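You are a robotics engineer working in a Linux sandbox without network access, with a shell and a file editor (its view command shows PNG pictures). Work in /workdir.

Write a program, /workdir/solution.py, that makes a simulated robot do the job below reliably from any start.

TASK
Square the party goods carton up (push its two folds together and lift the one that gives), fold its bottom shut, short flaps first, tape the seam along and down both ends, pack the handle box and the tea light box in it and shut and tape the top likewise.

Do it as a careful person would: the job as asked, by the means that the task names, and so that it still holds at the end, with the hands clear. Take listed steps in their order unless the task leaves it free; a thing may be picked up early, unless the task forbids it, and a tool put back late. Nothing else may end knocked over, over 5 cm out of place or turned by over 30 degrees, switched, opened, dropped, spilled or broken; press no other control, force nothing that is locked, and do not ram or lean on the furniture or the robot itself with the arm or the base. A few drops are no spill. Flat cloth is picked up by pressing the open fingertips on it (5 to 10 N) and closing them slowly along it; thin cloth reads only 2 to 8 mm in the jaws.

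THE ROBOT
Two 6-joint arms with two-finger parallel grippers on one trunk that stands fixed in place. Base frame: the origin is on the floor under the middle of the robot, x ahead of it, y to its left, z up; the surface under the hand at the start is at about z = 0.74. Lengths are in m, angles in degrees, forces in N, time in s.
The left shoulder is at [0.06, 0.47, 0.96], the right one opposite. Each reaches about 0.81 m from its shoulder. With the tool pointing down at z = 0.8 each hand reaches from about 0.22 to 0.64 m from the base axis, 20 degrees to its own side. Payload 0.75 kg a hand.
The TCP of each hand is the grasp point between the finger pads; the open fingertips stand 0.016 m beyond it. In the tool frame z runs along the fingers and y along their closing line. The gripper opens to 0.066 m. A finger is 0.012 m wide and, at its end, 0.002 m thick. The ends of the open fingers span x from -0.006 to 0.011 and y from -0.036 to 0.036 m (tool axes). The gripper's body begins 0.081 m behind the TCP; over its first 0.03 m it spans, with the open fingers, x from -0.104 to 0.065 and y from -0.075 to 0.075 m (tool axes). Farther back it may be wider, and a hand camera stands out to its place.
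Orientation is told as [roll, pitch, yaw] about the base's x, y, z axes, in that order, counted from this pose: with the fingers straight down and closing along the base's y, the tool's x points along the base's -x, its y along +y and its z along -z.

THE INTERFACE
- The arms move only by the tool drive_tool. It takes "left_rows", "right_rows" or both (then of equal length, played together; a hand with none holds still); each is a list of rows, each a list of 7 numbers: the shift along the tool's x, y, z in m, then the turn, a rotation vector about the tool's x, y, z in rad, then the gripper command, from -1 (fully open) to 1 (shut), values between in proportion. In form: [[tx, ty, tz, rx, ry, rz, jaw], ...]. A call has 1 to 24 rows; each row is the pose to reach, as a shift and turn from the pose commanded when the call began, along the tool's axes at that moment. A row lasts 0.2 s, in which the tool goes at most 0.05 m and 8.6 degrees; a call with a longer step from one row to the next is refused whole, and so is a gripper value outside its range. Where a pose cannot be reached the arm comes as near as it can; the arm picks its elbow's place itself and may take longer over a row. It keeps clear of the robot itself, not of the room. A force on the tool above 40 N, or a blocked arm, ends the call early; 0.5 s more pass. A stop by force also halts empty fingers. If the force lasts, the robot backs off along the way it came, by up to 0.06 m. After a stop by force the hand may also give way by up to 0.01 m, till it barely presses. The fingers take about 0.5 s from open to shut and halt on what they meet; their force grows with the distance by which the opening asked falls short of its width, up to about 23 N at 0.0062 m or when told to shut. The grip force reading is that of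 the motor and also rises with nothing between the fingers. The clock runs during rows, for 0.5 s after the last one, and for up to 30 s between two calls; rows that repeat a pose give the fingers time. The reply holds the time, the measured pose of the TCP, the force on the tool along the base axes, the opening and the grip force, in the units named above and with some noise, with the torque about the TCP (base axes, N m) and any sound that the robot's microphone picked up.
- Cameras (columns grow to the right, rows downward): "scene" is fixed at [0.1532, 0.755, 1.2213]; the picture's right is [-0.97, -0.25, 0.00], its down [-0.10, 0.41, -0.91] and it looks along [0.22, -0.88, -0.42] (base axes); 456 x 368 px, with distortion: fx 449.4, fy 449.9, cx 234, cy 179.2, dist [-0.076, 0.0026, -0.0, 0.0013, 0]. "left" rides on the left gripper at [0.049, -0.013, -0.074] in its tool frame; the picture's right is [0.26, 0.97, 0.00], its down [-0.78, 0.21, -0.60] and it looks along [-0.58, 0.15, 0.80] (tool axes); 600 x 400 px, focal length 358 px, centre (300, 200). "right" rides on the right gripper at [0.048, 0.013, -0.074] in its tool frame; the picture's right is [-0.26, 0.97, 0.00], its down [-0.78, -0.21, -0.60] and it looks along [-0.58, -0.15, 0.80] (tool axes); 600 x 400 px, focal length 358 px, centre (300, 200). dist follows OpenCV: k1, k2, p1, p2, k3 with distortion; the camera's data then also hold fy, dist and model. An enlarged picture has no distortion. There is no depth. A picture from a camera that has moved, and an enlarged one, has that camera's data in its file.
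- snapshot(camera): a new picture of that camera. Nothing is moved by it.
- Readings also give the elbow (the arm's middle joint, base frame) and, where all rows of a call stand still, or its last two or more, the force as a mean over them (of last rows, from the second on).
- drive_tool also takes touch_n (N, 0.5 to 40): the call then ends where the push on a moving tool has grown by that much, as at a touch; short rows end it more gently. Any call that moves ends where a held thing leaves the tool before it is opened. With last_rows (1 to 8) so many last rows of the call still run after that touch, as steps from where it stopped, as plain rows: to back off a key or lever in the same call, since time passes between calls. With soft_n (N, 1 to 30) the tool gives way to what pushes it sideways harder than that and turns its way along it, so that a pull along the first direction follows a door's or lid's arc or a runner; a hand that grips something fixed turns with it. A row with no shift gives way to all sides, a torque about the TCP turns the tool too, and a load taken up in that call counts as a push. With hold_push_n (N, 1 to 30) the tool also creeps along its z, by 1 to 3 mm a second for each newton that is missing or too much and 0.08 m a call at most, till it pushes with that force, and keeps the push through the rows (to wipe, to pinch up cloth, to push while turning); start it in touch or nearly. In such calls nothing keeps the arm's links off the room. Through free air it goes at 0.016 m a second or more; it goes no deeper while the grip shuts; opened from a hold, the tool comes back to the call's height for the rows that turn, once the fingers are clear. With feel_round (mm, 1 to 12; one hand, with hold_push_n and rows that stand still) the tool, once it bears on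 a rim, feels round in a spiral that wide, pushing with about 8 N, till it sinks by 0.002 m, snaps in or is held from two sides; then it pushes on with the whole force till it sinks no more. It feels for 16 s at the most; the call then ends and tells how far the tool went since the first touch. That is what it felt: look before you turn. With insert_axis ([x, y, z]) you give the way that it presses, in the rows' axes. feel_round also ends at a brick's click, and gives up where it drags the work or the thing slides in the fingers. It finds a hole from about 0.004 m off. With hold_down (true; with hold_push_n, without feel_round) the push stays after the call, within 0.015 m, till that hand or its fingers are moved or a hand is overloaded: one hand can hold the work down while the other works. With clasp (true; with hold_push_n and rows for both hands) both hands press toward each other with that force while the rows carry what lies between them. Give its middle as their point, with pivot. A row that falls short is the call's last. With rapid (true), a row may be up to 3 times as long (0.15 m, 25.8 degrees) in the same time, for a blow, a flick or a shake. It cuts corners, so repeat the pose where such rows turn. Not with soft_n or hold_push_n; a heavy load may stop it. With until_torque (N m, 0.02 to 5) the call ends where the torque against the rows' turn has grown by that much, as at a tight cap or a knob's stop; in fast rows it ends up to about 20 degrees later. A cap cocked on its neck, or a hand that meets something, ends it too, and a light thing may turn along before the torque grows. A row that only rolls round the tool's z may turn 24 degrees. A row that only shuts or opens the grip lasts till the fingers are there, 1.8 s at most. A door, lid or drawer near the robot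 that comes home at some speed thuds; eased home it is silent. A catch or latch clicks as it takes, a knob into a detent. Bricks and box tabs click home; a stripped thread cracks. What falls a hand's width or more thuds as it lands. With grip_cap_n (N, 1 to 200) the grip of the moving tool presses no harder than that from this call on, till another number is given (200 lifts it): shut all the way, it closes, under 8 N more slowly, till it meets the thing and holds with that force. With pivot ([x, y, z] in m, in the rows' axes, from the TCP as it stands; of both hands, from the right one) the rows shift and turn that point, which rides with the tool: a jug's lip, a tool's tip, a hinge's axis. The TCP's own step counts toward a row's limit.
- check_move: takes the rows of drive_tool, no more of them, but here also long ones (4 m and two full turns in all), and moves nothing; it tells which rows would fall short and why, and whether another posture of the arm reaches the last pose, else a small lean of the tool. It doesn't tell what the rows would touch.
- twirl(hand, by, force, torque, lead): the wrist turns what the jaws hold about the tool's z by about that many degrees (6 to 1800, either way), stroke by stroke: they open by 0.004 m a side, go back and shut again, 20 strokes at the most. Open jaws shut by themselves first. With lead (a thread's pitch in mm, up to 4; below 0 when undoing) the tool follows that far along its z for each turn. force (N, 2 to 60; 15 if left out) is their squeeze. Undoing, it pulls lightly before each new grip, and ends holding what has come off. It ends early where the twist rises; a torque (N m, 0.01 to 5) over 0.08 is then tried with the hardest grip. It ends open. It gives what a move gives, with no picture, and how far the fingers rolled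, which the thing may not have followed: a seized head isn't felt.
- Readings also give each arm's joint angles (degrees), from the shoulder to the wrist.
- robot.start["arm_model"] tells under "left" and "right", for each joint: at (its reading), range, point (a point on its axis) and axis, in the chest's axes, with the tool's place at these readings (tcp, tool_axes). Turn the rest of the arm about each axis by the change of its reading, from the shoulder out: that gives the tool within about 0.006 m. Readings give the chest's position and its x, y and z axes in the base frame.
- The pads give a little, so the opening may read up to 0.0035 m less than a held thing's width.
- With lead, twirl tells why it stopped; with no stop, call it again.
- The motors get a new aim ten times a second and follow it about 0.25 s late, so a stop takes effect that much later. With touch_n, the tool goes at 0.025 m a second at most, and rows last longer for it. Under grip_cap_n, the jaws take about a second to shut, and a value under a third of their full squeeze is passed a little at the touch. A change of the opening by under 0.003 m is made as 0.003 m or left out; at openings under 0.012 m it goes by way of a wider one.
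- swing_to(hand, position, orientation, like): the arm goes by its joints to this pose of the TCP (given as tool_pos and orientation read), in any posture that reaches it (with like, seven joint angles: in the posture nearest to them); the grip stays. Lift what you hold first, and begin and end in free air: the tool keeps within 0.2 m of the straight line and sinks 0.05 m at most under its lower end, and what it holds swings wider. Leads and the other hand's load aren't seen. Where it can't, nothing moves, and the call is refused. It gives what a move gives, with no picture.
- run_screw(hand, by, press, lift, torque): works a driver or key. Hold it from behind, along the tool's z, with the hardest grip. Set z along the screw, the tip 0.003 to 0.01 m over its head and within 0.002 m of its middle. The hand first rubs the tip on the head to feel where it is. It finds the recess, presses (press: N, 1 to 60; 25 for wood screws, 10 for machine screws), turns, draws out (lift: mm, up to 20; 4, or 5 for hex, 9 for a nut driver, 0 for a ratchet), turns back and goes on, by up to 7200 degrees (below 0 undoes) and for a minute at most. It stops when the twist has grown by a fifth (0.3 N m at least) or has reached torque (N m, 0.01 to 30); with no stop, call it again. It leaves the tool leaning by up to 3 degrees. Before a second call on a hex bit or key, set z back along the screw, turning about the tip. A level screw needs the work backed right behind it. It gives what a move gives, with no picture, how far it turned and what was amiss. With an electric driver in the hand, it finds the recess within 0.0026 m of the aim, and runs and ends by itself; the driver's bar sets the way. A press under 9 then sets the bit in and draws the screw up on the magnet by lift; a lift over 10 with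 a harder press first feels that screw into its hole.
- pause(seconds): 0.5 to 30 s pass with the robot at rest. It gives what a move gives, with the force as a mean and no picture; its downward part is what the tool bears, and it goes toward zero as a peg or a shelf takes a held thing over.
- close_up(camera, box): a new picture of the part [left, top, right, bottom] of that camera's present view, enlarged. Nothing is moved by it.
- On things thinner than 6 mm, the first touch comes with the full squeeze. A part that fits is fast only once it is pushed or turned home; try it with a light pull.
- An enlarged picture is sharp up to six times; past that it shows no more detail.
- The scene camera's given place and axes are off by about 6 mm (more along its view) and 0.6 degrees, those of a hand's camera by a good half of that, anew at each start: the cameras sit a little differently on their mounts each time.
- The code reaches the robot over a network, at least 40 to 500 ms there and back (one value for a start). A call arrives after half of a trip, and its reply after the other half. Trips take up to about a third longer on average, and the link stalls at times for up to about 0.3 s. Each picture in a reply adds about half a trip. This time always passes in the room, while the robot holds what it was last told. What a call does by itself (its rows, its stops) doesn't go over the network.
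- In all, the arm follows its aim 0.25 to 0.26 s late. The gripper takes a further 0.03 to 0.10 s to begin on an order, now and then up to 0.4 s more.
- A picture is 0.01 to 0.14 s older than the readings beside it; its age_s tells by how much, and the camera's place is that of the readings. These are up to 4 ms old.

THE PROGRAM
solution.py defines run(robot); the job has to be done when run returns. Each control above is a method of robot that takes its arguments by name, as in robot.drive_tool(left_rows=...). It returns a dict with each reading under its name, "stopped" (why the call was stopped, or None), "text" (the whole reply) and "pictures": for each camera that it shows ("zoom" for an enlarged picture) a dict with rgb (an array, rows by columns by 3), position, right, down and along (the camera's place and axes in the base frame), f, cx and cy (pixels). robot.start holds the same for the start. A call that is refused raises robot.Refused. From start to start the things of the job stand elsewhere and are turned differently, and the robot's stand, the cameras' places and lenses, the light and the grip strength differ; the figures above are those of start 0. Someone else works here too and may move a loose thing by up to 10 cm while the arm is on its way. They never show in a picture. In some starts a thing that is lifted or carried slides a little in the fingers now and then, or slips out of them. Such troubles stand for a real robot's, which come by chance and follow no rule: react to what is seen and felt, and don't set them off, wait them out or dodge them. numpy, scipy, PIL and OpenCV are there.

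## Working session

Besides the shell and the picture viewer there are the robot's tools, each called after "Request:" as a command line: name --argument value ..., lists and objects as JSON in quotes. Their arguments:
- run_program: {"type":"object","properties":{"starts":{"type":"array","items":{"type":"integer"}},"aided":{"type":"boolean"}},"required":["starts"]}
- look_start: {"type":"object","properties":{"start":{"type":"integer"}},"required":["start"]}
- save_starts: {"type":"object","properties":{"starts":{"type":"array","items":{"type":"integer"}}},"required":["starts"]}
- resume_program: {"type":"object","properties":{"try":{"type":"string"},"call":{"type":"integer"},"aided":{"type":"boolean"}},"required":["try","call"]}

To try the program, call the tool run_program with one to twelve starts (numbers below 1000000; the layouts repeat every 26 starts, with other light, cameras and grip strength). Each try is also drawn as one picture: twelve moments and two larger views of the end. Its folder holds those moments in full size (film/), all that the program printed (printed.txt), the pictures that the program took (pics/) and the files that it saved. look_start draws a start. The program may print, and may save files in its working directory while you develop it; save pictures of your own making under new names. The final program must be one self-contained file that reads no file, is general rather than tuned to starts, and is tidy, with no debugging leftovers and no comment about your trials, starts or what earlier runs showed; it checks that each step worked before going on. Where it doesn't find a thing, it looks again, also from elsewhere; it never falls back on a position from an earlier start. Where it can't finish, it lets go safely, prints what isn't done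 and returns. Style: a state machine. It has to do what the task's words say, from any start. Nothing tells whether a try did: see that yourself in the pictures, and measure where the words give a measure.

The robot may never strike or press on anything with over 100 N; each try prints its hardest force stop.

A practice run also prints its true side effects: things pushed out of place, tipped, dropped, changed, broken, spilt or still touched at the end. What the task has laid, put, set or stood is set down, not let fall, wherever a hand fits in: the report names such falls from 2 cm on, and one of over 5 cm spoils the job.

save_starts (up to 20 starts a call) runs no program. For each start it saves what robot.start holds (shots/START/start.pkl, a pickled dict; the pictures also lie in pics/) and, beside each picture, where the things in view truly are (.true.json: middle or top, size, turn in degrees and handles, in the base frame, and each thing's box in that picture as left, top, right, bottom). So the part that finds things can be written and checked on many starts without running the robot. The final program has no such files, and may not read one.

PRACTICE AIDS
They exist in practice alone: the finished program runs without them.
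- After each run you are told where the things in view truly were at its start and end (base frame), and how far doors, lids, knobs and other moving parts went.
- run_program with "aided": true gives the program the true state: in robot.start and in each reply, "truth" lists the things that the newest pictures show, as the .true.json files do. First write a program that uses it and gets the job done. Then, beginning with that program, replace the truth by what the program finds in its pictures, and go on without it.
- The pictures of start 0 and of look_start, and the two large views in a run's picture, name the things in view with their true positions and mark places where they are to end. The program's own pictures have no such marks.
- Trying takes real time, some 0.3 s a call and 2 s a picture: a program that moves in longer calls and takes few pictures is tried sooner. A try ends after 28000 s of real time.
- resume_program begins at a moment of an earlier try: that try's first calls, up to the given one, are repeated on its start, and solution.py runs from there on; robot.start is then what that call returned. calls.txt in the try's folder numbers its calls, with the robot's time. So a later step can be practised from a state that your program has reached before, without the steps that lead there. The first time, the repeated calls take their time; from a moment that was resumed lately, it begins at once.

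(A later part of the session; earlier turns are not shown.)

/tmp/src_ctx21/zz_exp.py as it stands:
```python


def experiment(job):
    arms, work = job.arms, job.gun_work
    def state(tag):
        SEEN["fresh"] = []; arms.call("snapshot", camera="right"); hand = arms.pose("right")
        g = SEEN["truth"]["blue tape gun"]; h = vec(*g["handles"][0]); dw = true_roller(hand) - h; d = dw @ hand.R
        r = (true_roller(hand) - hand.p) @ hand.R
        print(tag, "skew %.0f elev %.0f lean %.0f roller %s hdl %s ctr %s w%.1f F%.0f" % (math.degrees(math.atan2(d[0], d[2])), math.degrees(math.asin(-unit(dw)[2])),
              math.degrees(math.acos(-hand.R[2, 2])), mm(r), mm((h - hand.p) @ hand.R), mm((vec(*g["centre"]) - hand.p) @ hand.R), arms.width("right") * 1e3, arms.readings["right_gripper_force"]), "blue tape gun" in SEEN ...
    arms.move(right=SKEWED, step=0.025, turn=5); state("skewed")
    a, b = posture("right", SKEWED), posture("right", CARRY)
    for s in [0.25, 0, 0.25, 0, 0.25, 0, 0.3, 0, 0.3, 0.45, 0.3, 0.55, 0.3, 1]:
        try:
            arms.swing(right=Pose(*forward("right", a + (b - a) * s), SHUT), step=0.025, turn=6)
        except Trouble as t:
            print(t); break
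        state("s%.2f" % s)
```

```bash
cd /workdir && cat src/a_base.py | sed -n 1,420p
```

```text
"""Erects the party goods carton, tapes its bottom, packs the two boxes and tapes its top.

The job is a state machine (see Job): each state looks, acts, checks its result and names the
next state. Lengths are in m, angles in degrees, forces in N, all in the robot's base frame.
"""
import contextlib
import copy
import itertools
import math
from collections import Counter, namedtuple

import cv2
import numpy as np
from scipy import ndimage
from scipy.spatial.transform import Rotation

TABLE = 0.74
HANDS = ("left", "right")
SIDE = {"left": 1.0, "right": -1.0}

# The carton: outer half sizes, wall height, flap length, and the flat blank about its front wall.
HALF_LENGTH, HALF_WIDTH, WALL, FLAP, BOARD = 0.1235, 0.0885, 0.121, 0.085, 0.0035
FOLDS = {"left": 0.12, "right": -0.29}
RIM_INVERTED = TABLE + FLAP + WALL
RIM_UPRIGHT = TABLE + 2 * BOARD + WALL
RIM = {"bottom": RIM_INVERTED, "top": RIM_UPRIGHT}
TOP = {end: rim + BOARD for end, rim in RIM.items()}
BOX_SIZES = {"handle box": (0.15, 0.055, 0.038), "tea light box": (0.125, 0.045, 0.036)}
BOX_COLOURS = {"handle box": "purple", "tea light box": "orange"}

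# The tape gun as it lies, from the middle of its roll and the table: where it is gripped, and its roller.
GUN_GRIP, GUN_ROLLER = np.array([-0.118, -0.0265, 0.029]), np.array([0.105, -0.06, 0.029])
ROLLER_RADIUS, ROLLER_END, TAPE_WIDTH = 0.012, 0.027, 0.048


class Trouble(Exception):
    """A step did not work out."""


class Unseen(Trouble):
    """A thing is not in the pictures where it was looked for."""


class Dropped(Trouble):
    """What the hand held has left it."""


# ---------------------------------------------------------------------------- geometry

def vec(*values):
    return np.array(values, float)


UP = vec(0, 0, 1)


def sind(angle):
    return math.sin(math.radians(angle))


def cosd(angle):
    return math.cos(math.radians(angle))


def wrap(angle, period=360):
    return (angle + period / 2) % period - period / 2


def unit(v):
    return np.asarray(v, float) / np.linalg.norm(v)


def heading(azimuth):
    return vec(cosd(azimuth), sind(azimuth), 0)


def azimuth_of(v):
    return math.degrees(math.atan2(v[1], v[0]))


def rot_x(angle):
    c, s = cosd(angle), sind(angle)
    return np.array([[1, 0, 0], [0, c, -s], [0, s, c]])


def rot_y(angle):
    c, s = cosd(angle), sind(angle)
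    return np.array([[c, 0, s], [0, 1, 0], [-s, 0, c]])


def rot_z(angle):
    c, s = cosd(angle), sind(angle)
    return np.array([[c, -s, 0], [s, c, 0], [0, 0, 1]])


def rotvec(matrix):
    return Rotation.from_matrix(matrix).as_rotvec()


def turned(vector):
    return Rotation.from_rotvec(vector).as_matrix()


class Place(namedtuple("Place", "x y yaw")):
    """Where a thing stands on the table."""

    def point(self, along=0.0, across=0.0, z=0.0):
        return vec(self.x, self.y, 0) + rot_z(self.yaw) @ vec(along, across, z)

    def local(self, point):
        return (point - self.point()) @ rot_z(self.yaw)

    def distance(self, other):
        return math.hypot(self.x - other.x, self.y - other.y)

    def toward(self, other, share):
        return Place(*(a + (b - a) * share for a, b in zip(self, other)))

    def corners(self, length, width):
        return np.array([self.point(a * length / 2, b * width / 2)
                         for a, b in ((1, 1), (-1, 1), (-1, -1), (1, -1))])


# ---------------------------------------------------------------------------- the arms

Pose = namedtuple("Pose", "p R jaw")
OPEN, SHUT = -1.0, 1.0
TIP = vec(0.003, 0, 0.016)
TOOL_DOWN = np.diag([-1.0, 1.0, -1.0])
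SHOULDER = {"left": vec(0.06, 0.47, 0.96), "right": vec(0.06, -0.47, 0.96)}
UPPER_ARM, FOREARM, HAND = math.hypot(0.3, 0.06), 0.3, 0.1997
ELBOW_OFFSET = math.degrees(math.atan2(0.06, 0.3))
WRIST_TO_TOOL = np.array([[0, 0, 1.0], [0, 1, 0], [-1, 0, 0]])
JOINT_LOW, JOINT_HIGH = vec(-175, -104, 2, -175, -105, -175), vec(175, 70, 178, 175, 126, 175)
STIFFNESS = vec(85, 240, 350, 140, 600, 20)


def jaw_for(width):
    return float(np.clip(1 - 2 * width / 0.066, OPEN, SHUT))


def leaning(azimuth, tilt, roll=0):
    """Tool axes with the wrist leaning by tilt toward azimuth and the closing line level.

    With roll 0 the hand's camera is on the lower side, with roll 180 on the upper side.
    """
    return rot_z(azimuth + 180) @ rot_y(-tilt) @ TOOL_DOWN @ rot_z(roll)


def tip_at(point, axes, jaw):
    return Pose(point - axes @ TIP, axes, jaw)


def shifted(pose, shift):
    return pose._replace(p=pose.p + shift)


RESTING = {hand: Pose(vec(0.30, 0.30 * SIDE[hand], 1.20), leaning(100 * SIDE[hand], 18), OPEN) for hand in HANDS}


def forward(hand, q):
    """The tool's place and axes at the joint angles q."""
    side = -SIDE[hand]
    base = rot_z(side * q[0])
    forearm = base @ rot_y(q[1] + q[2] - 90)
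    wrist = SHOULDER[hand] + base @ rot_y(q[1] + ELBOW_OFFSET) @ UP * UPPER_ARM + forearm[:, 0] * FOREARM
    axes = forearm @ rot_x(side * q[3]) @ rot_y(q[4]) @ rot_x(side * q[5]) @ WRIST_TO_TOOL
    return wrist + axes[:, 2] * HAND, axes


def stretch(hand, pose):
    """How far the wrist is from the shoulder."""
    return np.linalg.norm(pose.p - pose.R[:, 2] * HAND - SHOULDER[hand])


def posture(hand, pose, margin=0.0):
    """The joint angles for a pose, with the wrist bent forward, or None where it is out of reach."""
    side, reach = -SIDE[hand], stretch(hand, pose)
    if not 0.1 < reach < UPPER_ARM + FOREARM - 1e-4:
        return None
    wrist = pose.p - pose.R[:, 2] * HAND - SHOULDER[hand]
    at_shoulder = math.acos((UPPER_ARM ** 2 + reach ** 2 - FOREARM ** 2) / (2 * UPPER_ARM * reach))
    at_elbow = math.acos((UPPER_ARM ** 2 + FOREARM ** 2 - reach ** 2) / (2 * UPPER_ARM * FOREARM))
    swing = azimuth_of(wrist)
    lift = math.degrees(math.atan2(math.hypot(*wrist[:2]), wrist[2]) - at_shoulder) - ELBOW_OFFSET
    bend = 180 - math.degrees(at_elbow) + ELBOW_OFFSET
    m = (rot_z(swing) @ rot_y(lift + bend - 90)).T @ pose.R @ WRIST_TO_TOOL.T
    q = vec(side * swing, lift, bend, side * math.degrees(math.atan2(m[1, 0], -m[2, 0])),
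            math.degrees(math.acos(np.clip(m[0, 0], -1, 1))), side * math.degrees(math.atan2(m[0, 1], m[0, 2])))
    return q if min((q - JOINT_LOW).min(), (JOINT_HIGH - q).min()) >= margin else None


def within_reach(hand, *poses):
    """Whether the arm takes all these poses with something to spare."""
    postures = [posture(hand, pose, 4) for pose in poses]
    return (all(q is not None and q[4] > 12 for q in postures)
            and all(stretch(hand, pose) < 0.596 for pose in poses)
            and all(np.abs(a - b).max() < 120 for a, b in zip(postures, postures[1:])))


def drawn_in(hand, pose):
    """The pose, brought level toward the shoulder as far as is needed to reach it."""
    toward = unit((SHOULDER[hand] - pose.p) * (1, 1, 0))
    poses = [shifted(pose, distance * toward) for distance in np.arange(0, 0.15, 0.005)]
    return next((near for near in poses if stretch(hand, near) < 0.598), poses[-1])


def viewpoint(hand, target, azimuth, distance):
    """A pose from which the hand's camera sees target between the open fingers, as nearly as asked as may be."""
    sight = unit(vec(-0.47, 0.12 * SIDE[hand], 0.88))
    camera = vec(0.049, -0.013 * SIDE[hand], -0.074)
    for turn, nearer, tilt in itertools.product((0, -15, 15, -30, 30), (0, 0.05, 0.1),
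                                                (15, 20, 25, 30, 35, 40, 45, 10, 5, 0)):
        axes = leaning((azimuth + turn) * SIDE[hand], tilt)
        pose = Pose(target - axes @ ((distance - nearer) * sight + camera), axes, OPEN)
        if pose.p[0] > 0.22 and abs(pose.p[1]) < 0.6 and pose.p[2] > 1.02 and within_reach(hand, pose):
            return pose
    return RESTING[hand]


def pushing(hand, pose, force, point=TIP):
    """The command at which the soft joints keep the hand at pose while its point exerts force."""
    q = posture(hand, pose, -10)
    if q is None:
        raise Trouble(f"the {hand} hand cannot reach where it has to push")

    def place(angles):
        p, axes = forward(hand, angles)
        return p + axes @ point

    jacobian = np.array([place(q + 0.01 * e) - place(q) for e in np.eye(6)]) / math.radians(0.01)
    return Pose(*forward(hand, q + np.degrees(jacobian @ force / STIFFNESS)), pose.jaw)


class Arms:
    """Drives the hands through poses in the base frame and keeps the latest readings."""

    def __init__(self, robot):
        self.robot = robot
        self.readings = robot.start
        self.heard = ""
        self.command = {hand: self.pose(hand, OPEN) for hand in HANDS}

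    def call(self, tool, **arguments):
        try:
            reply = getattr(self.robot, tool)(**arguments)
        except self.robot.Refused as refusal:
            raise Trouble(f"the robot refused: {refusal}") from refusal
        if "left_tool_pos" in reply:
            self.readings = reply
        self.heard += " ".join(line for line in reply["text"].splitlines() if line.startswith("heard"))
        return reply

    def listen(self):
        """The sounds since the last time of asking."""
        heard, self.heard = self.heard, ""
        return heard

    def pose(self, hand, jaw=None):
        turn = Rotation.from_euler("xyz", self.readings[hand + "_orientation"], degrees=True)
        return Pose(vec(*self.readings[hand + "_tool_pos"]), turn.as_matrix() @ TOOL_DOWN, jaw)

    def tip(self, hand):
        pose = self.pose(hand)
        return pose.p + pose.R @ TIP

    def width(self, hand):
        return self.readings[hand + "_width"]

    def force(self, hand):
        return vec(*self.readings[hand + "_wrist_force"])

    def torque(self, hand):
        return vec(*self.readings[hand + "_ft_torque"])

    def move(self, left=None, right=None, step=0.035, turn=7.0, hold=1, **options):
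        """Goes in straight lines through a pose, or a list of poses, for each hand that is given."""
        paths = {hand: path if isinstance(path, list) else [path]
                 for hand, path in zip(HANDS, (left, right)) if path is not None}
        rows = {hand: [self.command[hand]] for hand in paths}
        for index in range(max(len(path) for path in paths.values())):
            legs = {}
            for hand, path in paths.items():
                start, goal = rows[hand][-1], path[min(index, len(path) - 1)]
                legs[hand] = start, goal, rotvec(start.R.T @ goal.R)
            count = max(max(np.linalg.norm(goal.p - start.p) / step, math.degrees(np.linalg.norm(arc)) / turn)
                        for start, goal, arc in legs.values())
            count = max(1, math.ceil(count - 1e-6))
            for hand, (start, goal, arc) in legs.items():
                rows[hand] += [Pose(start.p + (goal.p - start.p) * share, start.R @ turned(arc * share), goal.jaw)
                               for share in np.arange(1, count + 1) / count]
        rows = {hand: poses[1:] + poses[-1:] * hold for hand, poses in rows.items()}
        for hand, poses in rows.items():
            if posture(hand, poses[-1]) is None:
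                raise Trouble(f"the {hand} hand cannot reach {poses[-1].p.round(3)}")
        for first in range(0, len(next(iter(rows.values()))), 24):
            self.drive({hand: poses[first:first + 24] for hand, poses in rows.items()}, options)

    def drive(self, rows, options):
        arguments = dict(options)
        for hand, poses in rows.items():
            p, axes, _ = self.command[hand]
            arguments[hand + "_rows"] = [
                [float(v) for v in (*((pose.p - p) @ axes), *rotvec(axes.T @ pose.R), pose.jaw)] for pose in poses]
        loads = {hand: np.linalg.norm(self.force(hand)) for hand in HANDS if hand not in rows}
        reply = self.call("drive_tool", **arguments)
        for hand, load in loads.items():
            # The robot eases off a resting hand that is overloaded, and does not say so.
            if load > 30 and np.linalg.norm(self.force(hand)) < 6:
                self.command[hand] = self.pose(hand, self.command[hand].jaw)
        stop = reply["stopped"] or next((line for line in reply["text"].splitlines() if "out of reach" in line), None)
        for hand, poses in rows.items():
            self.command[hand] = self.pose(hand, poses[-1].jaw) if stop else poses[-1]
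        if stop:
            raise (Dropped if "left the tool" in stop else Trouble)(stop.split(";")[0])

    def both(self, path_of, **options):
        self.move(**{hand: path_of(hand) for hand in HANDS}, **options)

    def swing(self, left=None, right=None, step=0.035, turn=7.0):
        """Goes by the joints to a pose for each hand that is given."""
        goals = {hand: goal for hand, goal in zip(HANDS, (left, right)) if goal is not None}
        ends = {}
        for hand, goal in goals.items():
            start, end = posture(hand, self.command[hand], -10), posture(hand, goal)
            if start is None:
                start = np.delete(self.readings[hand + "_joint angles"], 2)
            if end is None:
                raise Trouble(f"the {hand} hand cannot reach {goal.p.round(3)}")
            ends[hand] = start, end
        for count in itertools.count(2):
            paths = {hand: [Pose(*forward(hand, start + (end - start) * share), goals[hand].jaw)
                            for share in np.linspace(0, 1, count + 1)] for hand, (start, end) in ends.items()}
            if all(np.linalg.norm(b.p - a.p) < step and math.degrees(np.linalg.norm(rotvec(a.R.T @ b.R))) < turn
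                   for path in paths.values() for a, b in zip(path, path[1:])):
                break
        self.move(**{hand: path[1:] for hand, path in paths.items()}, step=step, turn=turn)

    def settle(self, axes=(1, 1, 1), tolerance=0.0015, **goals):
        """Corrects the commands till the hands read where they should; returns the corrections."""
        for _ in range(4):
            errors = {hand: (goal.p - self.pose(hand).p) * axes for hand, goal in goals.items()}
            if all(np.abs(error).max() < tolerance for error in errors.values()):
                break
            self.move(**{hand: shifted(self.command[hand], np.clip(error, -0.012, 0.012))
                         for hand, error in errors.items()})
        return {hand: self.command[hand].p - goal.p for hand, goal in goals.items()}

    def grip(self, hand, jaw, hold=3, **options):
        self.move(**{hand: self.command[hand]._replace(jaw=jaw)}, hold=hold, **options)

    def retreat(self, hands=HANDS):
        """Lets go, draws the hands back along their fingers and lifts them clear of everything on the table."""
        for hand in hands:
            if self.width(hand) < 0.064 and self.width(hand) > 0.001:
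                self.grip(hand, OPEN, grip_cap_n=200)
        for rise in (0.0, 0.1, 0.2, 0.3):
            goals = {}
            for hand in hands:
                pose = self.pose(hand, self.command[hand].jaw)
                back = shifted(pose, min(0.1, 1.08 - pose.p[2]) * UP if rise else -0.04 * pose.R[:, 2])
                back = drawn_in(hand, back)
                if pose.p[2] < 1.05 and posture(hand, back) is not None:
                    goals[hand] = back
            if goals:
                self.move(**goals, step=0.02)
        self.swing(**{hand: RESTING[hand] for hand in hands})
        for hand in hands:
            self.name_pose(hand)

    def name_pose(self, hand):
        """Gives the robot the commanded pose outright, since a stop by force shifts the one that rows count from."""
        p, axes, _ = self.command[hand]
        orientation = Rotation.from_matrix(axes @ TOOL_DOWN).as_euler("xyz", degrees=True)
        self.call("swing_to", hand=hand, position=p.tolist(), orientation=orientation.tolist(),
                  like=list(self.readings[hand + "_joint angles"]))
```

```bash
cd /workdir && ls runs/145_start130 | grep -v "^at_\|^look_"; grep -n "^\[23[0-9]\]\|^\[24[0-9]\]\|^\[25[0-9]\]" runs/145_start130/trace.txt | cut -c1-200; echo; grep -n "^\[23[0-9]\]\|^\[24[0-9]\]\|^\[25[0-9]\]" runs/145_start133/trace.txt | cut -c1-200; sed -n 236,240p runs/145_start130/calls.txt | cut -c1-200
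```

```text
calls.txt
film
film.png
log.txt
pics
printed.txt
solution.py
tape.txt
trace.txt
175:[230] hover:1559 r (305 -659 843) d(2 5 0) F(0 0 3) w66   
176:[231] hover:1560 r (302 -662 840) d(-0 7 -2) F(-2 2 2) w66   
177:[232] hover:1560 r (303 -663 841) d(-1 7 -4) F(-4 4 -0) w66   
178:[233] hover:1560 r (303 -663 843) d(-1 7 -5) F(-4 4 -2) w66   
179:[235] grip_handle:1568 r (306 -666 759) d(2 3 0) F(1 -2 4) w66   
180:[236] grip_handle:1569 r (305 -664 758) d(1 5 -2) F(1 -0 4) w22   
181:[237] take:1577 r (326 -659 878) d(-44 -2 -57) F(-0 1 -1) w1 stopped in row 14 (right hand): the held thing left the tool; the commanded pose is now the measured one  
182:[238] retreat:366 r (316 -658 909) d(-2 4 -8) F(-0 0 -5) w1   
183:[239] retreat:366 r (315 -657 1001) d(-1 1 -8) F(0 -0 -5) w1   
184:[240] retreat:366 r (315 -657 1059) d(-0 -0 -5) F(-1 1 -4) w1   
185:[241] retreat:367 r (360 -408 1137) d(1 -1 -8) F(-0 0 -6) w66   
186:[242] retreat:367 r (302 -299 1176) d(2 -1 -8) F(-1 -0 -4) w66   
187:[244] see:1902 r (248 -334 1067) d(1 1 -4) F(4 4 4) w66   
188:[247] hover:1557 r (277 -708 913) d(-1 1 0) F(0 -1 3) w66   
189:[248] hover:1559 r (278 -708 843) d(0 1 0) F(1 -1 3) w66   
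190:[250] hover:1559 r (295 -692 839) d(-4 4 -4) F(-4 4 1) w66   
191:[251] hover:1560 r (300 -696 844) d(-2 4 -3) F(-5 4 -0) w66   
192:[253] grip_handle:1568 r (303 -698 759) d(-1 1 -0) F(2 -1 3) w66   
193:[254] grip_handle:1569 r (301 -697 757) d(-2 1 -2) F(1 -1 4) w22   
194:[255] take:1577 r (360 -675 920) d(-6 3 -15) F(1 -0 -8) w23   
195:[256] take:1579 r (361 -674 921) d(-5 4 -13) F(-1 0 -7) w22   
196:[257] take:1580 r (358 -663 998) d(-4 1 -16) F(1 -1 -9) w22   
197:[258] turn:1620 r (419 -502 1051) d(2 2 -13) F(12 2 -1) w22   
198:[259] turn:1620 r (422 -500 1052) d(-3 0 -13) F(-1 -1 -6) w22   

177:[230] hover:1560 r (521 -698 841) d(-1 5 -3) F(-5 3 -0) w66   
178:[231] hover:1560 r (521 -699 843) d(-1 6 -3) F(-10 5 0) w66   
179:[233] hover:1559 r (481 -726 829) d(-2 5 -14) F(11 -7 -2) w66   
180:[234] hover:1560 r (482 -729 837) d(-2 8 -18) F(2 -0 -5) w66   
181:[235] hover:1560 r (481 -731 842) d(-3 8 -19) F(1 -1 -5) w66   
182:[237] grip_handle:1568 r (494 -731 772) d(2 3 -1) F(-0 0 3) w66   
183:[238] grip_handle:1569 r (494 -731 771) d(2 3 -2) F(-1 1 5) w22   
184:[239] take:1577 r (516 -714 893) d(-32 -16 -55) F(3 -2 1) w6 stopped in row 15 (right hand): the held thing left the tool; the commanded pose is now the measured one  
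185:[240] retreat:356 r (515 -714 894) d(-0 0 0) F(-4 3 -0) w66   
186:[241] retreat:366 r (507 -717 921) d(-2 3 -12) F(1 -2 -5) w66   
187:[242] retreat:366 r (506 -717 1021) d(-1 0 0) F(-7 4 -4) w66   
188:[243] retreat:366 r (505 -716 1067) d(-1 1 2) F(-11 9 -7) w66   
189:[244] retreat:367 r (403 -362 1168) d(1 1 -5) F(8 1 7) w66   
190:[245] retreat:367 r (300 -296 1178) d(-0 2 -5) F(7 2 7) w66   
191:[247] see:1902 r (411 -371 1068) d(-1 1 -3) F(-3 -1 -1) w66   
192:[250] hover:1557 r (471 -802 906) d(-6 3 -7) F(-9 6 -0) w66   
193:[251] hover:1559 r (474 -804 841) d(-3 1 -2) F(1 -1 4) w66   
194:[252] hover:1560 r (474 -804 838) d(-5 2 -7) F(-9 7 0) w66   
195:[253] hover:1560 r (476 -805 843) d(-6 2 -7) F(-8 8 -1) w66   
196:[255] hover:1559 r (516 -806 835) d(-2 8 -8) F(-14 13 2) w66   
197:[256] hover:1560 r (521 -805 837) d(2 16 -14) F(-18 20 -4) w66   
198:[257] hover:1560 r (524 -805 840) d(8 25 -18) F(-20 24 -6) w66   
199:[258] hover:1560 r (524 -804 841) d(14 34 -20) F(-21 26 -7) w66   
200:[259] hover:1560 r (524 -803 842) d(21 44 -22) F(-22 30 -10) w66   
236 405.3 s drive_tool
237 409.5 s drive_tool
238 410.8 s drive_tool
239 412.7 s drive_tool
240 414.2 s drive_tool
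```

```bash
cd /workdir && grep -H "!!.*left the tool" runs/1[2-4]*/log.txt | sed -e 's/stopped in //' -e 's/: the held thing left the tool//' | sed -e "s/, [0-9]*)/)/g" | cut -c1-200
```

```text
runs/126_start26/log.txt:   !! ('row 6 (left hand)',) [('make_room'), ('park'), ('pick'), ('drive')]
runs/132_start26/log.txt:   !! ('row 11 (right hand)',) [('return_gun'), ('carry_back'), ('swing'), ('drive')]
runs/132_start29/log.txt:   !! ('row 21 (right hand)',) [('return_gun'), ('carry_back'), ('swing'), ('drive')]
runs/134_start54/log.txt:   !! ('row 4 (left hand)',) [('turn_for_taping'), ('break_creases'), ('break_creases'), ('drive')]
runs/134_start54/log.txt:   !! ('row 4 (left hand)',) [('turn_for_taping'), ('break_creases'), ('break_creases'), ('drive')]
runs/134_start58/log.txt:   !! ('row 7 (left hand)',) [('make_room'), ('park'), ('pick'), ('drive')]
runs/134_start62/log.txt:   !! ('row 7 (left hand)',) [('pack'), ('pick'), ('drive')]
runs/136_start118/log.txt:   !! ('row 7 (left hand)',) [('make_room'), ('park'), ('pick'), ('drive')]
runs/136_start120/log.txt:   !! ('row 24 (right hand)',) [('return_gun'), ('carry_back'), ('swing'), ('drive')]
runs/136_start124/log.txt:   !! ('row 5 (left hand)',) [('make_room'), ('park'), ('put'), ('drive')]
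runs/136_start124/log.txt:   !! ('row 15 (right hand)',) [('take_gun'), ('take'), ('drive')]
runs/136_start127/log.txt:   !! ('row 14 (right hand)',) [('return_gun'), ('carry_back'), ('swing'), ('drive')]
runs/137_start120/log.txt:   !! ('row 9 (right hand)',) [('experiment'), ('swing'), ('drive')]
runs/139_start120/log.txt:   !! ('row 4 (right hand)',) [('experiment'), ('swing'), ('drive')]
runs/145_start130/log.txt:   !! ('row 14 (right hand)',) [('take_gun'), ('take'), ('drive')]
runs/145_start130/log.txt:   !! ('row 14 (right hand)',) [('return_gun'), ('carry_back'), ('drive')]
runs/145_start133/log.txt:   !! ('row 15 (right hand)',) [('take_gun'), ('take'), ('drive')]
runs/145_start134/log.txt:   !! ('row 5 (right hand)',) [('square_up'), ('raise_fold'), ('drive')]
runs/145_start134/log.txt:   !! ('row 9 (right hand)',) [('square_up'), ('raise_fold'), ('drive')]
runs/145_start134/log.txt:   !! ('row 7 (right hand)',) [('square_up'), ('raise_fold'), ('drive')]
runs/145_start140/log.txt:   !! ('row 9 (right hand)',) [('return_gun'), ('carry_back'), ('turn'), ('drive')]
runs/145_start147/log.txt:   !! ('row 5 (left hand)',) [('make_room'), ('park'), ('pick'), ('drive')]
runs/145_start147/log.txt:   !! ('row 11 (right hand)',) [('return_gun'), ('carry_back'), ('turn'), ('drive')]
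```

```bash
cd /workdir && cat src/f_job.py
```

```text
# ---------------------------------------------------------------------------- the job

WORK = {"bottom": Place(0.395, -0.045, 90), "top": Place(0.365, -0.045, 90)}
TAPING = {"bottom": Place(0.365, -0.125, 167), "top": Place(0.39, -0.11, 167)}
TURNED_OVER = Place(0.365, -0.125, 177)
MOST_PAST = vec(0.015, 0.015, 8)
GUN_AREA, BLANK_AREA, BOX_AREA = vec(0.47, -0.61, TABLE), vec(0.40, -0.22, TABLE), vec(0.45, 0.14, TABLE)
LOOKS = ((0, 0.56, vec(0, 0, 0)), (25, 0.6, vec(-0.02, 0.05, 0)), (-25, 0.52, vec(0.04, -0.05, 0)))
OPENINGS = (0.020, 0.0165, 0.0235)
STEPS = ("square the carton up", "fold the bottom shut", "tape the bottom", "pack the handle box",
         "pack the tea light box", "fold the top shut", "tape the top", "put the tape gun back")
MOST_VISITS, MOST_TROUBLES, MOST_PASSES = 14, 12, 4


class Job:
    """The state machine. Each state returns the name of the next one, or None at the end."""

    def __init__(self, robot):
        self.arms = Arms(robot)
        self.eyes = Eyes(self.arms)
        self.work = CartonWork(self.arms)
        self.box_work = BoxWork(self.arms, self.eyes)
        self.gun_work = GunWork(self.arms, self.eyes)
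        self.taping = None
        self.end = "bottom"
        self.carton = self.gun = self.gun_home = self.blank_goal = None
        self.boxes, self.parked, self.steered = {}, set(), {}
        self.done, self.visits, self.bends = set(), Counter(), Counter()
        self.rips = {end: Counter() for end in RIM}
        self.state = self.failed = "survey"

    def run(self):
        while self.state:
            self.step()
        missing = [step for step in STEPS if step not in self.done]
        print("Not done: " + "; ".join(missing) if missing else "The carton is packed, shut and taped.")

    def step(self):
        state = self.state
        self.visits[self.end, state] += 1
        if self.visited(state) > (MOST_TROUBLES if state == "recover" else MOST_VISITS):
            self.state = "give_up"
            return
        try:
            self.state = getattr(self, state)()
        except Trouble as trouble:
            print(f"{state}: {trouble}")
            self.failed = self.failed if state == "recover" else state
            self.state = None if state == "give_up" else "recover"

    def visited(self, state):
        return self.visits[self.end, state]

    def to_pack(self):
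        return [name for name in BOX_SIZES if "pack the " + name not in self.done]

    # ------------------------------------------------------------------------ looking

    def see(self, target, find, hands=HANDS, azimuth=100):
        """Turns the hands' cameras on target and calls find; where that fails, looks from elsewhere."""
        for turn, distance, shift in LOOKS:
            self.arms.swing(**{hand: viewpoint(hand, target + shift, azimuth + turn, distance) for hand in hands})
            try:
                return find()
            except Unseen as unseen:
                last = unseen
        raise last

    def see_gun(self):
        self.gun = self.see(self.gun.point(-0.03, z=TABLE) if self.gun else GUN_AREA, self.eyes.gun, ("right",), -125)
        return self.gun

    def see_box(self, name):
        self.boxes.update(self.see(self.boxes[name].point(z=TABLE),
                                   lambda: self.eyes.boxes([name], ("left", "scene")), ("left",)))
        return self.boxes[name]

    def see_lying(self):
        target = self.carton.point(-0.05, z=TABLE + 0.04) if self.carton else BLANK_AREA
        self.carton, opening = self.see(target, lambda: self.eyes.lying(flat=not self.visited("square_up")))
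        return opening

    def see_standing(self, *stages, hands=HANDS):
        seen = self.see(self.carton.point(z=RIM[self.end] - 0.06),
                        lambda: self.eyes.standing(self.carton, self.end, stages, hands + ("scene",)), hands)
        self.carton = seen.place
        return seen

    # ------------------------------------------------------------------------ making ready

    def survey(self):
        self.gun_home = self.see_gun()
        self.blank_goal = Place(0.39, max(-0.09, self.gun.y + 0.503), 90)
        return "make_room"

    def make_room(self):
        """Moves each box that lies in the way, or where it cannot be taken for packing, to the left."""
        self.boxes = self.see(BOX_AREA, lambda: self.eyes.boxes(BOX_SIZES))
        for name in sorted(self.boxes, key=lambda name: self.boxes[name].x):
            room = self.outline(name)[:, 1].min() - self.blank_goal.y
            least, doubt = (0.235, 0) if name in self.parked else (0.26, DOUBT)
            if room < least or not packing_grasp(name, self.boxes[name], doubt):
                self.park(name)
                return "make_room"
        return "place_blank"

    def outline(self, name):
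        return self.boxes[name].corners(*BOX_SIZES[name][:2])

    def park(self, name):
        place, others = self.boxes[name], [self.outline(other) for other in self.to_pack() if other != name]
        slots = [Place(x, self.blank_goal.y + y, 0) for y in (0.305, 0.345, 0.385)
                 for x in (0.365, 0.55, 0.34, 0.58, 0.61, 0.46)]
        slots = [slot._replace(yaw=turn) for slot in slots for turn in (0, 180) if packing_grasp(name, slot, DOUBT)
                 and all(gap_between(slot.corners(*BOX_SIZES[name][:2]), other) > 0.03 for other in others)]
        for grasp, doubt in PARKING_GRASPS:
            level = grasp._replace(roll=0, skew=0)
            if can_grasp(name, place, grasp, doubt):
                for slot in (slot for slot in slots if can_grasp(name, slot, level)):
                    print("park", name, place, grasp, slot)  # DEV
                    self.box_work.pick(name, place, grasp)
                    self.box_work.put(slot, level)
                    self.boxes[name] = slot
                    self.parked.add(name)
                    return
        raise Trouble(f"the {name} cannot be moved out of the way")

    def place_blank(self):
        """Slides the flat carton to where both hands reach its folds."""
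        goal = self.blank_goal
        if self.see_lying() > 45:
            return "stand_up"
        if self.carton.distance(goal) < 0.02 and abs(self.carton.yaw - goal.yaw) < 7:
            return "square_up"
        if self.work.drag(self.carton, goal, {"left": 0.07, "right": -0.2}):
            self.carton = goal
            return "place_blank"
        nearer = Place(min(self.carton.x, goal.x), goal.y, self.carton.yaw)
        if self.work.drag(self.carton, nearer, {"right": BLANK_MIDDLE}):
            self.carton = nearer
            return "place_blank"
        raise Trouble("the flat carton is out of reach")

    # ------------------------------------------------------------------------ shaping the carton

    def square_up(self):
        self.work.raise_fold(self.carton, OPENINGS[(self.visited("square_up") - 1) % len(OPENINGS)])
        return "stand_up"

    def stand_up(self):
        """Rolls the opened carton off its side, so that it stands with its bottom up."""
        opening = self.see_lying()
        if opening < 45:
            return "place_blank"
        self.done.add("square the carton up")
        middle = Place(*self.carton.point(-HALF_WIDTH * cosd(opening))[:2], self.carton.yaw)
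        self.work.roll(middle, WORK["bottom"], STAND_UP)
        self.carton = WORK["bottom"]
        return "check_standing"

    def check_standing(self):
        stands = self.see(self.carton.point(z=TABLE + 0.1), lambda: self.eyes.stands(self.carton))
        return "break_short_flaps" if stands else "stand_up"

    def break_creases(self, flaps, goal):
        """Bends a pair of flaps in and notes whether they were felt to give."""
        fresh = not self.bends[self.end, flaps.wall] and self.visits[self.end, "missed"] < 2
        self.visits[self.end, "missed"] += fresh
        gave = self.work.break_creases(flaps, self.carton, goal, RIM[self.end], fresh)
        self.visits[self.end, "missed"] = 0
        self.bends[self.end, flaps.wall] += 2 if gave else 1
        self.carton = goal

    def broken(self, flaps, angle):
        """Whether flaps that are seen to lean in by angle are past their first resistance."""
        return self.bends[self.end, flaps.wall] >= (2 if angle > 10 else 4)

    def break_short_flaps(self):
        """Gets the carton square, to where both hands work on it, and its short flaps past their first resistance."""
        seen = self.see_standing(UPRIGHT, *[BROKEN] * (self.visited("break_short_flaps") > 1))
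        if self.broken(SHORT_FLAPS, seen.short_flaps[1]):
            return "crease_short_flaps"
        self.break_creases(SHORT_FLAPS, WORK[self.end])
        return "break_short_flaps"

    def crease_short_flaps(self):
        self.work.crease_short_flaps(self.carton, RIM[self.end])
        self.bends[self.end, "down"] += 1
        return "check_short_flaps"

    def check_short_flaps(self):
        """The short flaps have to be seen to stay down, or to have been felt twice against their walls."""
        self.carton, down = self.see(self.carton.point(z=RIM[self.end] - 0.06),
                                     lambda: self.eyes.short_flaps(self.carton, self.end))
        return "turn_for_taping" if self.bends[self.end, "down"] >= (1 if down else 2) else "crease_short_flaps"

    def steer_to(self, goal, seen, within):
        """Takes the carton to goal, by a long flap while these stand up; tells whether it was there already.

        The hands truly lie a little off their readings, so each further go aims past the goal by what the last missed.
        """
        aim, goes = self.steered.pop(goal, (goal, 0))
        miss, within = vec(*goal) - seen.place, within * (1 + 0.15 * goes)
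        if math.hypot(*miss[:2]) < within and abs(miss[2]) < 400 * within:
            return True
        if goes:
            aim = Place(*(vec(*goal) + np.clip(vec(*aim) - goal + 0.7 * miss, -MOST_PAST, MOST_PAST)))
        if self.bends[self.end, LONG_FLAPS.wall]:
            self.work.roll(seen.place, aim, CARRY_LEVEL[self.end])
        else:
            self.work.steer(seen.place, aim, RIM[self.end])
        self.carton, self.steered[goal] = aim, (aim, goes + 1)
        return False

    def turn_for_taping(self):
        """Turns the seam's line toward the robot and takes the long flaps past their first resistance."""
        bends = self.bends[self.end, LONG_FLAPS.wall]
        seen = self.see_standing(CREASED, *[AJAR, SPRUNG] * (bends > 0), *[CLOSED] * bool(self.rips[self.end]))
        self.bends[self.end, LONG_FLAPS.wall] = max(bends, int(max(seen.long_flaps) > 22))
        if not self.steer_to(TAPING[self.end], seen, 0.04 if self.rips[self.end] else 0.025):
            return "turn_for_taping"
        if self.broken(LONG_FLAPS, min(seen.long_flaps)):
            return "fold_long_flaps"
        self.break_creases(LONG_FLAPS, TAPING[self.end])
        return "turn_for_taping"

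    def fold_long_flaps(self):
        self.work.shut_long_flaps(self.carton, RIM[self.end])
        self.see_standing(CLOSED, SPRUNG, hands=("right",))
        if not self.eyes.seam_closed(self.carton, self.end):
            raise Trouble("a long flap has escaped the hand")
        self.done.add(f"fold the {self.end} shut")
        return "take_gun"

    # ------------------------------------------------------------------------ taping

    def take_gun(self):
        """The gun's home is where it was found, or where someone else has since moved it."""
        self.gun, trim = self.gun_work.hover(self.see_gun())
        self.gun_work.take(self.gun, trim)
        if self.taping is None or ("put the tape gun back" in self.done and self.gun.distance(self.gun_home) > 0.05):
            self.gun_home = self.gun
        self.done.discard("put the tape gun back")
        self.taping = Taping(self.arms, self.eyes, self.carton, self.end, self.rips[self.end])
        self.gun_work.carry_out(self.gun)
        return "tape_far_end"

    def tape_far_end(self):
        """Tapes up the far wall and on to the seam, till the tape holds the flaps for the left hand."""
        taping = self.taping
        taping.line_up()
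        taping.wall("far", taping.up_far_wall)
        taping.over_far_edge()
        if not taping.rips["top"]:
            raise Trouble("the tape has not stuck on the seam")
        return "tape_seam"

    def tape_seam(self):
        self.work.lift_left()
        self.work.watch_from_left(self.carton, TOP[self.end])
        self.taping.watch(self.eyes.roller_on_top)
        self.taping.roll_to(0.025, self.eyes.roller_on_top)
        self.work.steady(self.carton, TOP[self.end])
        self.taping.roll_to(0.085)
        return "tape_near_end"

    def tape_near_end(self):
        self.taping.off_near_edge()
        self.taping.wall("near", self.taping.up_near_wall)
        self.taping.cut()
        self.work.lift_left()
        return "return_gun"

    def return_gun(self):
        self.gun_work.carry_back(self.gun_home)
        self.gun_work.put_back(self.gun_home, self.taping.roller)
        self.gun = self.gun_home
        return "check_gun_home"

    def check_gun_home(self):
        """The look from afar is rough, so a gun that seems out of its place is looked at from close by."""
        def at_home(gun):
            return gun.distance(self.gun_home) < 0.03 and abs(gun.yaw - self.gun_home.yaw) < 20

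        if self.visited("check_gun_home") > MOST_PASSES + self.visited("check_tape"):
            return "check_tape"
        if not at_home(self.see_gun()):
            self.gun, trim = self.gun_work.hover(self.gun)
            if not at_home(self.gun):
                self.gun_work.move_to(self.gun, trim, self.gun_home)
                self.gun = self.gun_home
                return "check_gun_home"
            self.arms.retreat(("right",))
        self.done.add("put the tape gun back")
        return "check_tape"

    def check_tape(self):
        """The flaps have to lie flat, the seam has to look taped, and the tape must have been heard on both walls."""
        rips, flat = self.rips[self.end], min(self.see_standing(CLOSED, SPRUNG).long_flaps) > 70
        print("rips", dict(rips))  # DEV
        if min(rips["far"], rips["near"]) >= 2:
            self.work.watch_from_left(self.carton, TOP[self.end])
            with contextlib.suppress(Unseen):
                if self.eyes.bare_seam(self.carton, self.end) < 0.008:
                    self.done.add(f"tape the {self.end}")
                    flat = True
        if not flat:
            self.done.discard(f"fold the {self.end} shut")
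        if f"tape the {self.end}" not in self.done and self.visited("check_tape") < MOST_PASSES:
            return "turn_for_taping"
        return "turn_over" if flat and self.end == "bottom" else None

    # ------------------------------------------------------------------------ packing

    def turn_over(self):
        self.work.roll(self.see_standing(CLOSED, SPRUNG).place, TURNED_OVER, TURN_OVER)
        self.carton, self.end = TURNED_OVER, "top"
        return "turn_back"

    def turn_back(self):
        return "pack" if self.steer_to(WORK["top"], self.see_standing(UPRIGHT), 0.015) else "turn_back"

    def pack(self):
        name = self.to_pack()[0]
        carton, place = self.see_standing(UPRIGHT).place, self.see_box(name)
        self.visits[self.end, name] += 1
        grasp = packing_grasp(name, place, DOUBT) or (self.visited(name) < 3 and packing_grasp(name, place))
        if not grasp:
            self.park(name)
            self.visits[self.end, name] = 0
            return "pack"
        self.box_work.pick(name, place, grasp)
        self.box_work.pack(carton, PACKING_LEAN if len(self.to_pack()) == 2 else -PACKING_LEAN)
        return "check_packed"

    def check_packed(self):
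        name = self.to_pack()[0]
        self.box_work.look_into(self.carton)
        if self.eyes.packed(name, self.carton):
            self.done.add("pack the " + name)
        return "pack" if self.to_pack() else "break_short_flaps"

    # ------------------------------------------------------------------------ when something goes wrong

    def free_hands(self):
        """Sets down what the hands hold, but for a gun that is already over the carton, and lifts them clear."""
        self.box_work.set_down()
        if self.failed in ("take_gun", "check_gun_home"):
            self.gun_work.lay_down()
        if self.failed not in GUN_STATES or not holds_gun(self.arms):
            self.arms.retreat(("right",) if self.failed == "take_gun" else HANDS)
        elif self.failed != "return_gun":
            self.taping.withdraw()
            self.arms.retreat(("left",))

    def recover(self):
        """Frees the hands and names the state that takes the failed one up again."""
        self.free_hands()
        if self.failed in GUN_STATES:
            return "return_gun" if holds_gun(self.arms) else "check_gun_home"
        return RESUMING.get(self.failed, self.failed)

    def give_up(self):
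        self.free_hands()
        if self.failed in GUN_STATES and holds_gun(self.arms):
            self.return_gun()
        self.arms.retreat()
        return None


GUN_STATES = ("tape_far_end", "tape_seam", "tape_near_end", "return_gun")
RESUMING = {"square_up": "place_blank", "stand_up": "check_standing", "crease_short_flaps": "check_short_flaps",
            "fold_long_flaps": "turn_for_taping", "pack": "check_packed"}


def run(robot):
    Job(robot).run()
```

```bash
cd /workdir && cat src/z_dev.py && cat src/zz_exp.py | head -n 60 && cat build.py
```

```text
# ---------------------------------------------------------------------------- DEV ONLY
import pickle, os, traceback
np.set_printoptions(precision=4, suppress=True, linewidth=170)
SEEN = dict(truth={}, fresh=[], pictures={}, fits=[])
mm = lambda v: "(" + " ".join("%.0f" % (x * 1e3) for x in v) + ")"
show = lambda p: "(%.0f %.0f %.1f)" % (p[0] * 1e3, p[1] * 1e3, p[2])


def off(p, t, period=360):
    return "" if t is None else "err(%.0f %.0f %.1f)" % ((p[0] - t[0]) * 1e3, (p[1] - t[1]) * 1e3, wrap(p[2] - t[2], period))


def true_middle():
    t = SEEN["truth"]
    if "carton" not in SEEN["fresh"] or "carton back wall" not in SEEN["fresh"]:
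        return Place(*t["carton inside top"]["centre"][:2], t["carton inside top"]["yaw"]) if "carton inside top" in SEEN["fresh"] else None
    c = (vec(*t["carton"]["centre"]) + vec(*t["carton back wall"]["centre"])) / 2
    return Place(c[0], c[1], t["carton"]["yaw"])


def true_roller(hand):
    g = SEEN["truth"]["blue tape gun"]
    h = vec(*g["handles"][0]); d = unit(vec(*g["centre"]) - h)
    y = -unit(hand.R[:, 1] - d * (hand.R[:, 1] @ d)); a = math.degrees(math.atan2(0.017, 0.0935))
    return h + 0.235 * (d * cosd(a) - y * sind(a)) - 0.0335 * (y * cosd(a) + d * sind(a))


def describe(kind, result, args, arms):
    t = {k: v for k, v in SEEN["truth"].items() if k in SEEN["fresh"]}
    flaps = " ".join("".join(w[0] for w in k.split()[1:]) + "=%.0f" % v["now"] for k, v in sorted(t.items()) if "now" in v and "carton" in k and abs(v["now"]) > 1.5 and ("wall" not in k or "left" in k))
    thing = lambda n, add=0: (*t[n]["centre"][:2], t[n]["yaw"] + add) if n in t else None
    if kind.startswith("gun"):
        g = t.get("blue tape gun")
        return show(result) + off(result, g and (*Place(*g["handles"][0][:2], g["yaw"]).point(0.13, 0.0265)[:2], g["yaw"]))
    if kind == "boxes": return " ".join(n[0] + show(p) + off(p, thing(n), 180) for n, p in result.items())
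    if kind == "box_below": return args[0][0] + show(result) + off(result, thing(args[0]), 180)
    if kind == "lying": return show(result[0]) + off(result[0], thing("carton", 180)) + " open %.0f " % result[1] + flaps
    if kind == "standing": return show(result.place) + off(result.place, true_middle(), 180) + " skew %.0f short %s long %s | " % (result.skew, result.short_flaps.round(), result.long_flaps.round()) + flaps
    if kind == "short_flaps": return show(result[0]) + off(result[0], true_middle(), 180) + " %s | " % result[1] + flaps
    if kind == "roller":
        c, r = args[0], result; tc = true_middle(); hand = arms.pose("right")
        text = show(c) + off(c, tc, 180) + " at " + mm(c.local(r)) + " hand " + mm((r - hand.p) @ hand.R)
        if tc and "blue tape gun" in t: text += " err " + mm(c.local(r) - tc._replace(yaw=c.yaw + wrap(tc.yaw - c.yaw, 180)).local(true_roller(hand)))
        return text
    if kind in ("roller_on_top", "roller_ahead"):
        tc = true_middle()
        return mm(result) + (" true " + mm(tc._replace(yaw=args[0].yaw + wrap(tc.yaw - args[0].yaw, 180)).local(true_roller(arms.pose("right")))[:2]) if tc and "blue tape gun" in t else "")
    return str(result)


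def logged(kind):
    plain_method = getattr(Eyes, kind)
    def method(self, *args, **options):
        SEEN.update(fresh=[], pictures={}, fits=[]); mounts = copy.deepcopy(self.mounts); text = "UNSEEN"
        try:
            result = plain_method(self, *args, **options)
            try: text = describe(kind, result, args, self.arms)
            except Exception as e: text = repr(e)
            return result
        finally:
            print("   [%d] %s %s sup %s" % (self.arms.count, kind, text, " ".join(SEEN["fits"])))
            pickle.dump(dict(kind=kind, call=self.arms.count, pictures=SEEN["pictures"], truth=SEEN["truth"], fresh=SEEN["fresh"], mounts=mounts, astride=self.astride,
                             hands={h: tuple(self.arms.pose(h, self.arms.width(h))) for h in HANDS}, args=[plain(a) for a in args], options=options),
                        open("look_%03d_%s.pkl" % (self.arms.count, kind), "wb"))
    setattr(Eyes, kind, method)
for kind in [k for k in vars(Eyes) if not k.startswith("_") and k not in ("look", "hand_view", "locate", "shut", "fit_lying", "fit_standing")]: logged(kind)
_fit = fit
def fit(model, views, start, slack, **options):
    found = _fit(model, views, start, slack, **options)
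    if slack[0] > 1e-5: SEEN["fits"].append("%.2f" % found.support)
    return found


_call = Arms.call
Arms.count = 0
def _counted(self, tool, **arguments):
    self.count += 1
    reply = _call(self, tool, **arguments)
    if tool == "snapshot":
        SEEN["pictures"][arguments["camera"]] = reply["pictures"][arguments["camera"]]
        for thing in reply.get("truth") or []:
            name = thing["name"].replace("party goods ", "")
            SEEN["truth"][name] = thing; SEEN["fresh"].append(name)
    return reply
Arms.call = _counted
def spy(arms, camera=None):
    if not (camera or DEV.get("spy")): return ""
    t = {x["name"].replace("party goods ", ""): x for x in arms.call("snapshot", camera=camera or DEV["spy"]).get("truth") or []}
    if "carton" not in t or "carton back wall" not in t: return str([(k, v["now"]) for k, v in t.items() if "wall" in k])
    c = (vec(*t["carton"]["centre"]) + vec(*t["carton back wall"]["centre"])) / 2
    return "C %s %s %s lw %s" % (np.round(c * 1e3).astype(int), t["carton"]["yaw"], t["carton"].get("tilt"), [t.get("carton " + k, {}).get("now") for k in ("left wall", "left bottom flap", "right bottom flap", "left top flap")])
_drive = Arms.drive
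def _traced(self, rows, options):
    try:
        _drive(self, rows, options)
    finally:
        where = [f for f in traceback.extract_stack() if f.filename.endswith("solution.py") and f.name not in ("run", "drive", "move", "_traced", "both", "swing", "settle", "grip", "go", "_go", "press")][-1]
        f = lambda v, k=1: "(" + " ".join("%.0f" % (x * k) for x in v) + ")"
        heard = " ".join(line[6:] for line in self.readings["text"].splitlines() if line.startswith("heard"))
        with open("trace.txt", "a") as out:
            print("[%d] %s:%d" % (self.count, where.name, where.lineno), *["%s %s d%s F%s w%.0f" % (h[0], f(self.tip(h), 1e3), f(self.tip(h) - rows[h][-1].p - rows[h][-1].R @ TIP, 1e3), f(self.readings[h + "_wrist_force"]), self.width(h) * 1e3) for h in rows], self.readings["stopped"] or "", heard, spy(self), file=out)
Arms.drive = _traced
_plain_go = Taping.go
def _go(self, along, z, lean):
    torque = _plain_go(self, along, z, lean); arms = self.arms; hand = arms.pose("right"); carton = self.carton
    heard = " ".join(line[6:] for line in arms.readings["text"].splitlines() if line.startswith("heard")); true = ""
    if DEV.get("roller"):
        SEEN["fresh"] = []; arms.call("snapshot", camera="right"); arms.call("snapshot", camera=DEV["roller"])
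        if true_middle(): SEEN["middle"] = true_middle()._replace(yaw=carton.yaw + wrap(true_middle().yaw - carton.yaw, 180))
        carton = SEEN.get("middle", carton)
        g = SEEN["truth"]["blue tape gun"]; d = carton.local(vec(*g["handles"][0])) - carton.local(true_roller(hand))
        true = "true" + "*" * ("middle" in SEEN) + mm(carton.local(true_roller(hand) - TOP[self.end] * UP)) + " lean %.0f" % math.degrees(math.atan2(d[0], d[2])) + " C" + show(carton) + " F" + mm(arms.force("right") @ rot_z(carton.yaw) / 1e3)
    print("[%d]" % arms.count, mm((along, z, lean / 1e3)), "side %.0f" % (self.trim[1] * 1e3), "read", mm(self.read()), "est", mm(self.where()), true, "T%.2f" % torque, "w%.1f" % (arms.width("right") * 1e3), heard, file=open("tape.txt", "a"))
    return torque
Taping.go = _go


def plain(v):
    if isinstance(v, (Place, Pose, Grasp)): return ("@", type(v).__name__, tuple(v))
    if isinstance(v, Taping): return ("#", data(v))
    if type(v) is dict: return {plain(k): plain(x) for k, x in v.items()}
    if type(v) is tuple: return tuple(plain(x) for x in v)
    return v


def unplain(v, job=None):
    if isinstance(v, tuple) and v and isinstance(v[0], str) and v[0] == "@": return globals()[v[1]](*v[2])
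    if isinstance(v, tuple) and v and isinstance(v[0], str) and v[0] == "#":
        t = Taping(job.arms, job.eyes, None, None, None); vars(t).update(unplain(v[1])); return t
    if type(v) is dict: return {unplain(k): unplain(x, job) for k, x in v.items()}
    if type(v) is tuple: return tuple(unplain(x, job) for x in v)
    return v


def data(o):
    return {k: plain(v) for k, v in vars(o).items() if k not in ("robot", "readings", "arms", "eyes", "work", "box_work", "gun_work")}


_init = Trouble.__init__
def _where(self, *args):
    _init(self, *args)
    if not isinstance(self, Unseen): print("   !!", args, [(f.name, f.lineno) for f in traceback.extract_stack() if f.filename.endswith("solution.py") and not f.name.startswith("_") and f.name not in ("run", "step", "move", "both")])
Trouble.__init__ = _where
_print = print
def print(*args, **options):
    """Everything goes to log.txt; the reply gets only states and troubles."""
    if "file" in options: return _print(*args, **options)
    with open("log.txt", "a") as out: _print(*args, file=out)
    if DEV.get("loud") or not str(args[0]).startswith((" ", "==", "span", "flap", "gave", "park", "pack lag")): _print(*args)


def run(robot):
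    job = Job(robot)
    parts = dict(job=job, arms=job.arms, eyes=job.eyes, gun=job.gun_work, box=job.box_work)
    if DEV.get("resume"):
        import glob
        saved = pickle.load(open(glob.glob("/workdir/runs/%s*/at_%03d_*.pkl" % DEV["resume"])[0], "rb"))
        for k, o in parts.items(): vars(o).update(unplain(saved.get(k, {}), job))
        vars(job).pop("creasings", None); job.state = DEV.get("state", saved["state"]); vars(job).pop("to_pack", None); job.done |= set(DEV.get("done", ()))
        if job.taping: job.rips[job.taping.end] = job.taping.rips
        for k in ("short", "long"):
            for e in RIM:
                if job.bends[e, k]: job.bends[e, dict(short=SHORT_FLAPS, long=LONG_FLAPS)[k].wall] = 4
        job.arms.call("pause", seconds=0.5)
    if DEV.get("exp"):
        return experiment(job)
    count = troubles = 0
    while job.state and count < DEV.get("states", 150):
        count += 1
        print("== [%d] %s %s t=%.0f" % (job.arms.count, job.end, job.state, job.arms.readings["time_s"]))
        pickle.dump(dict(state=job.state, **{k: data(o) for k, o in parts.items()}), open("at_%03d_%s.pkl" % (job.arms.count, job.state), "wb"))
        if job.state == DEV.get("until") and count > 1: break
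        if job.state == "recover":
            for h in HANDS: print("  ", h, job.arms.pose(h).p, job.arms.readings[h + "_joint angles"], job.arms.readings[h + "_wrist_force"], job.arms.width(h))
            troubles += 1
            if troubles > DEV.get("troubles", 2): break
        job.step()
    print("END", job.end, job.state, [step for step in STEPS if step not in job.done])


def experiment(job):
    plain = job.box_work.pack
    job.box_work.pack = lambda c, lean: plain(c._replace(y=c.y - 0.008, x=c.x + 0.004), lean)
    for _ in range(3):
        print(job.state); job.step()
        if job.state == "break_short_flaps": break
"""python3 build.py [final] [k=v ...]"""
import sys,glob
args=sys.argv[1:]
parts=sorted(glob.glob('/workdir/src/[a-y]_*.py'))
s=''.join(open(p).read() for p in parts)
if 'final' in args:
    s=''.join(l for l in s.splitlines(True) if not l.rstrip().endswith('# DEV'))
else:
    dev={a.split('=')[0]:eval(a.split('=',1)[1]) for a in args}
    s+='\n\nDEV = %r\n'%dev+open('/workdir/src/z_dev.py').read()
    if dev.get('exp'): s+=open('/workdir/src/zz_exp.py').read()
open('/workdir/solution.py','w').write(s)
```

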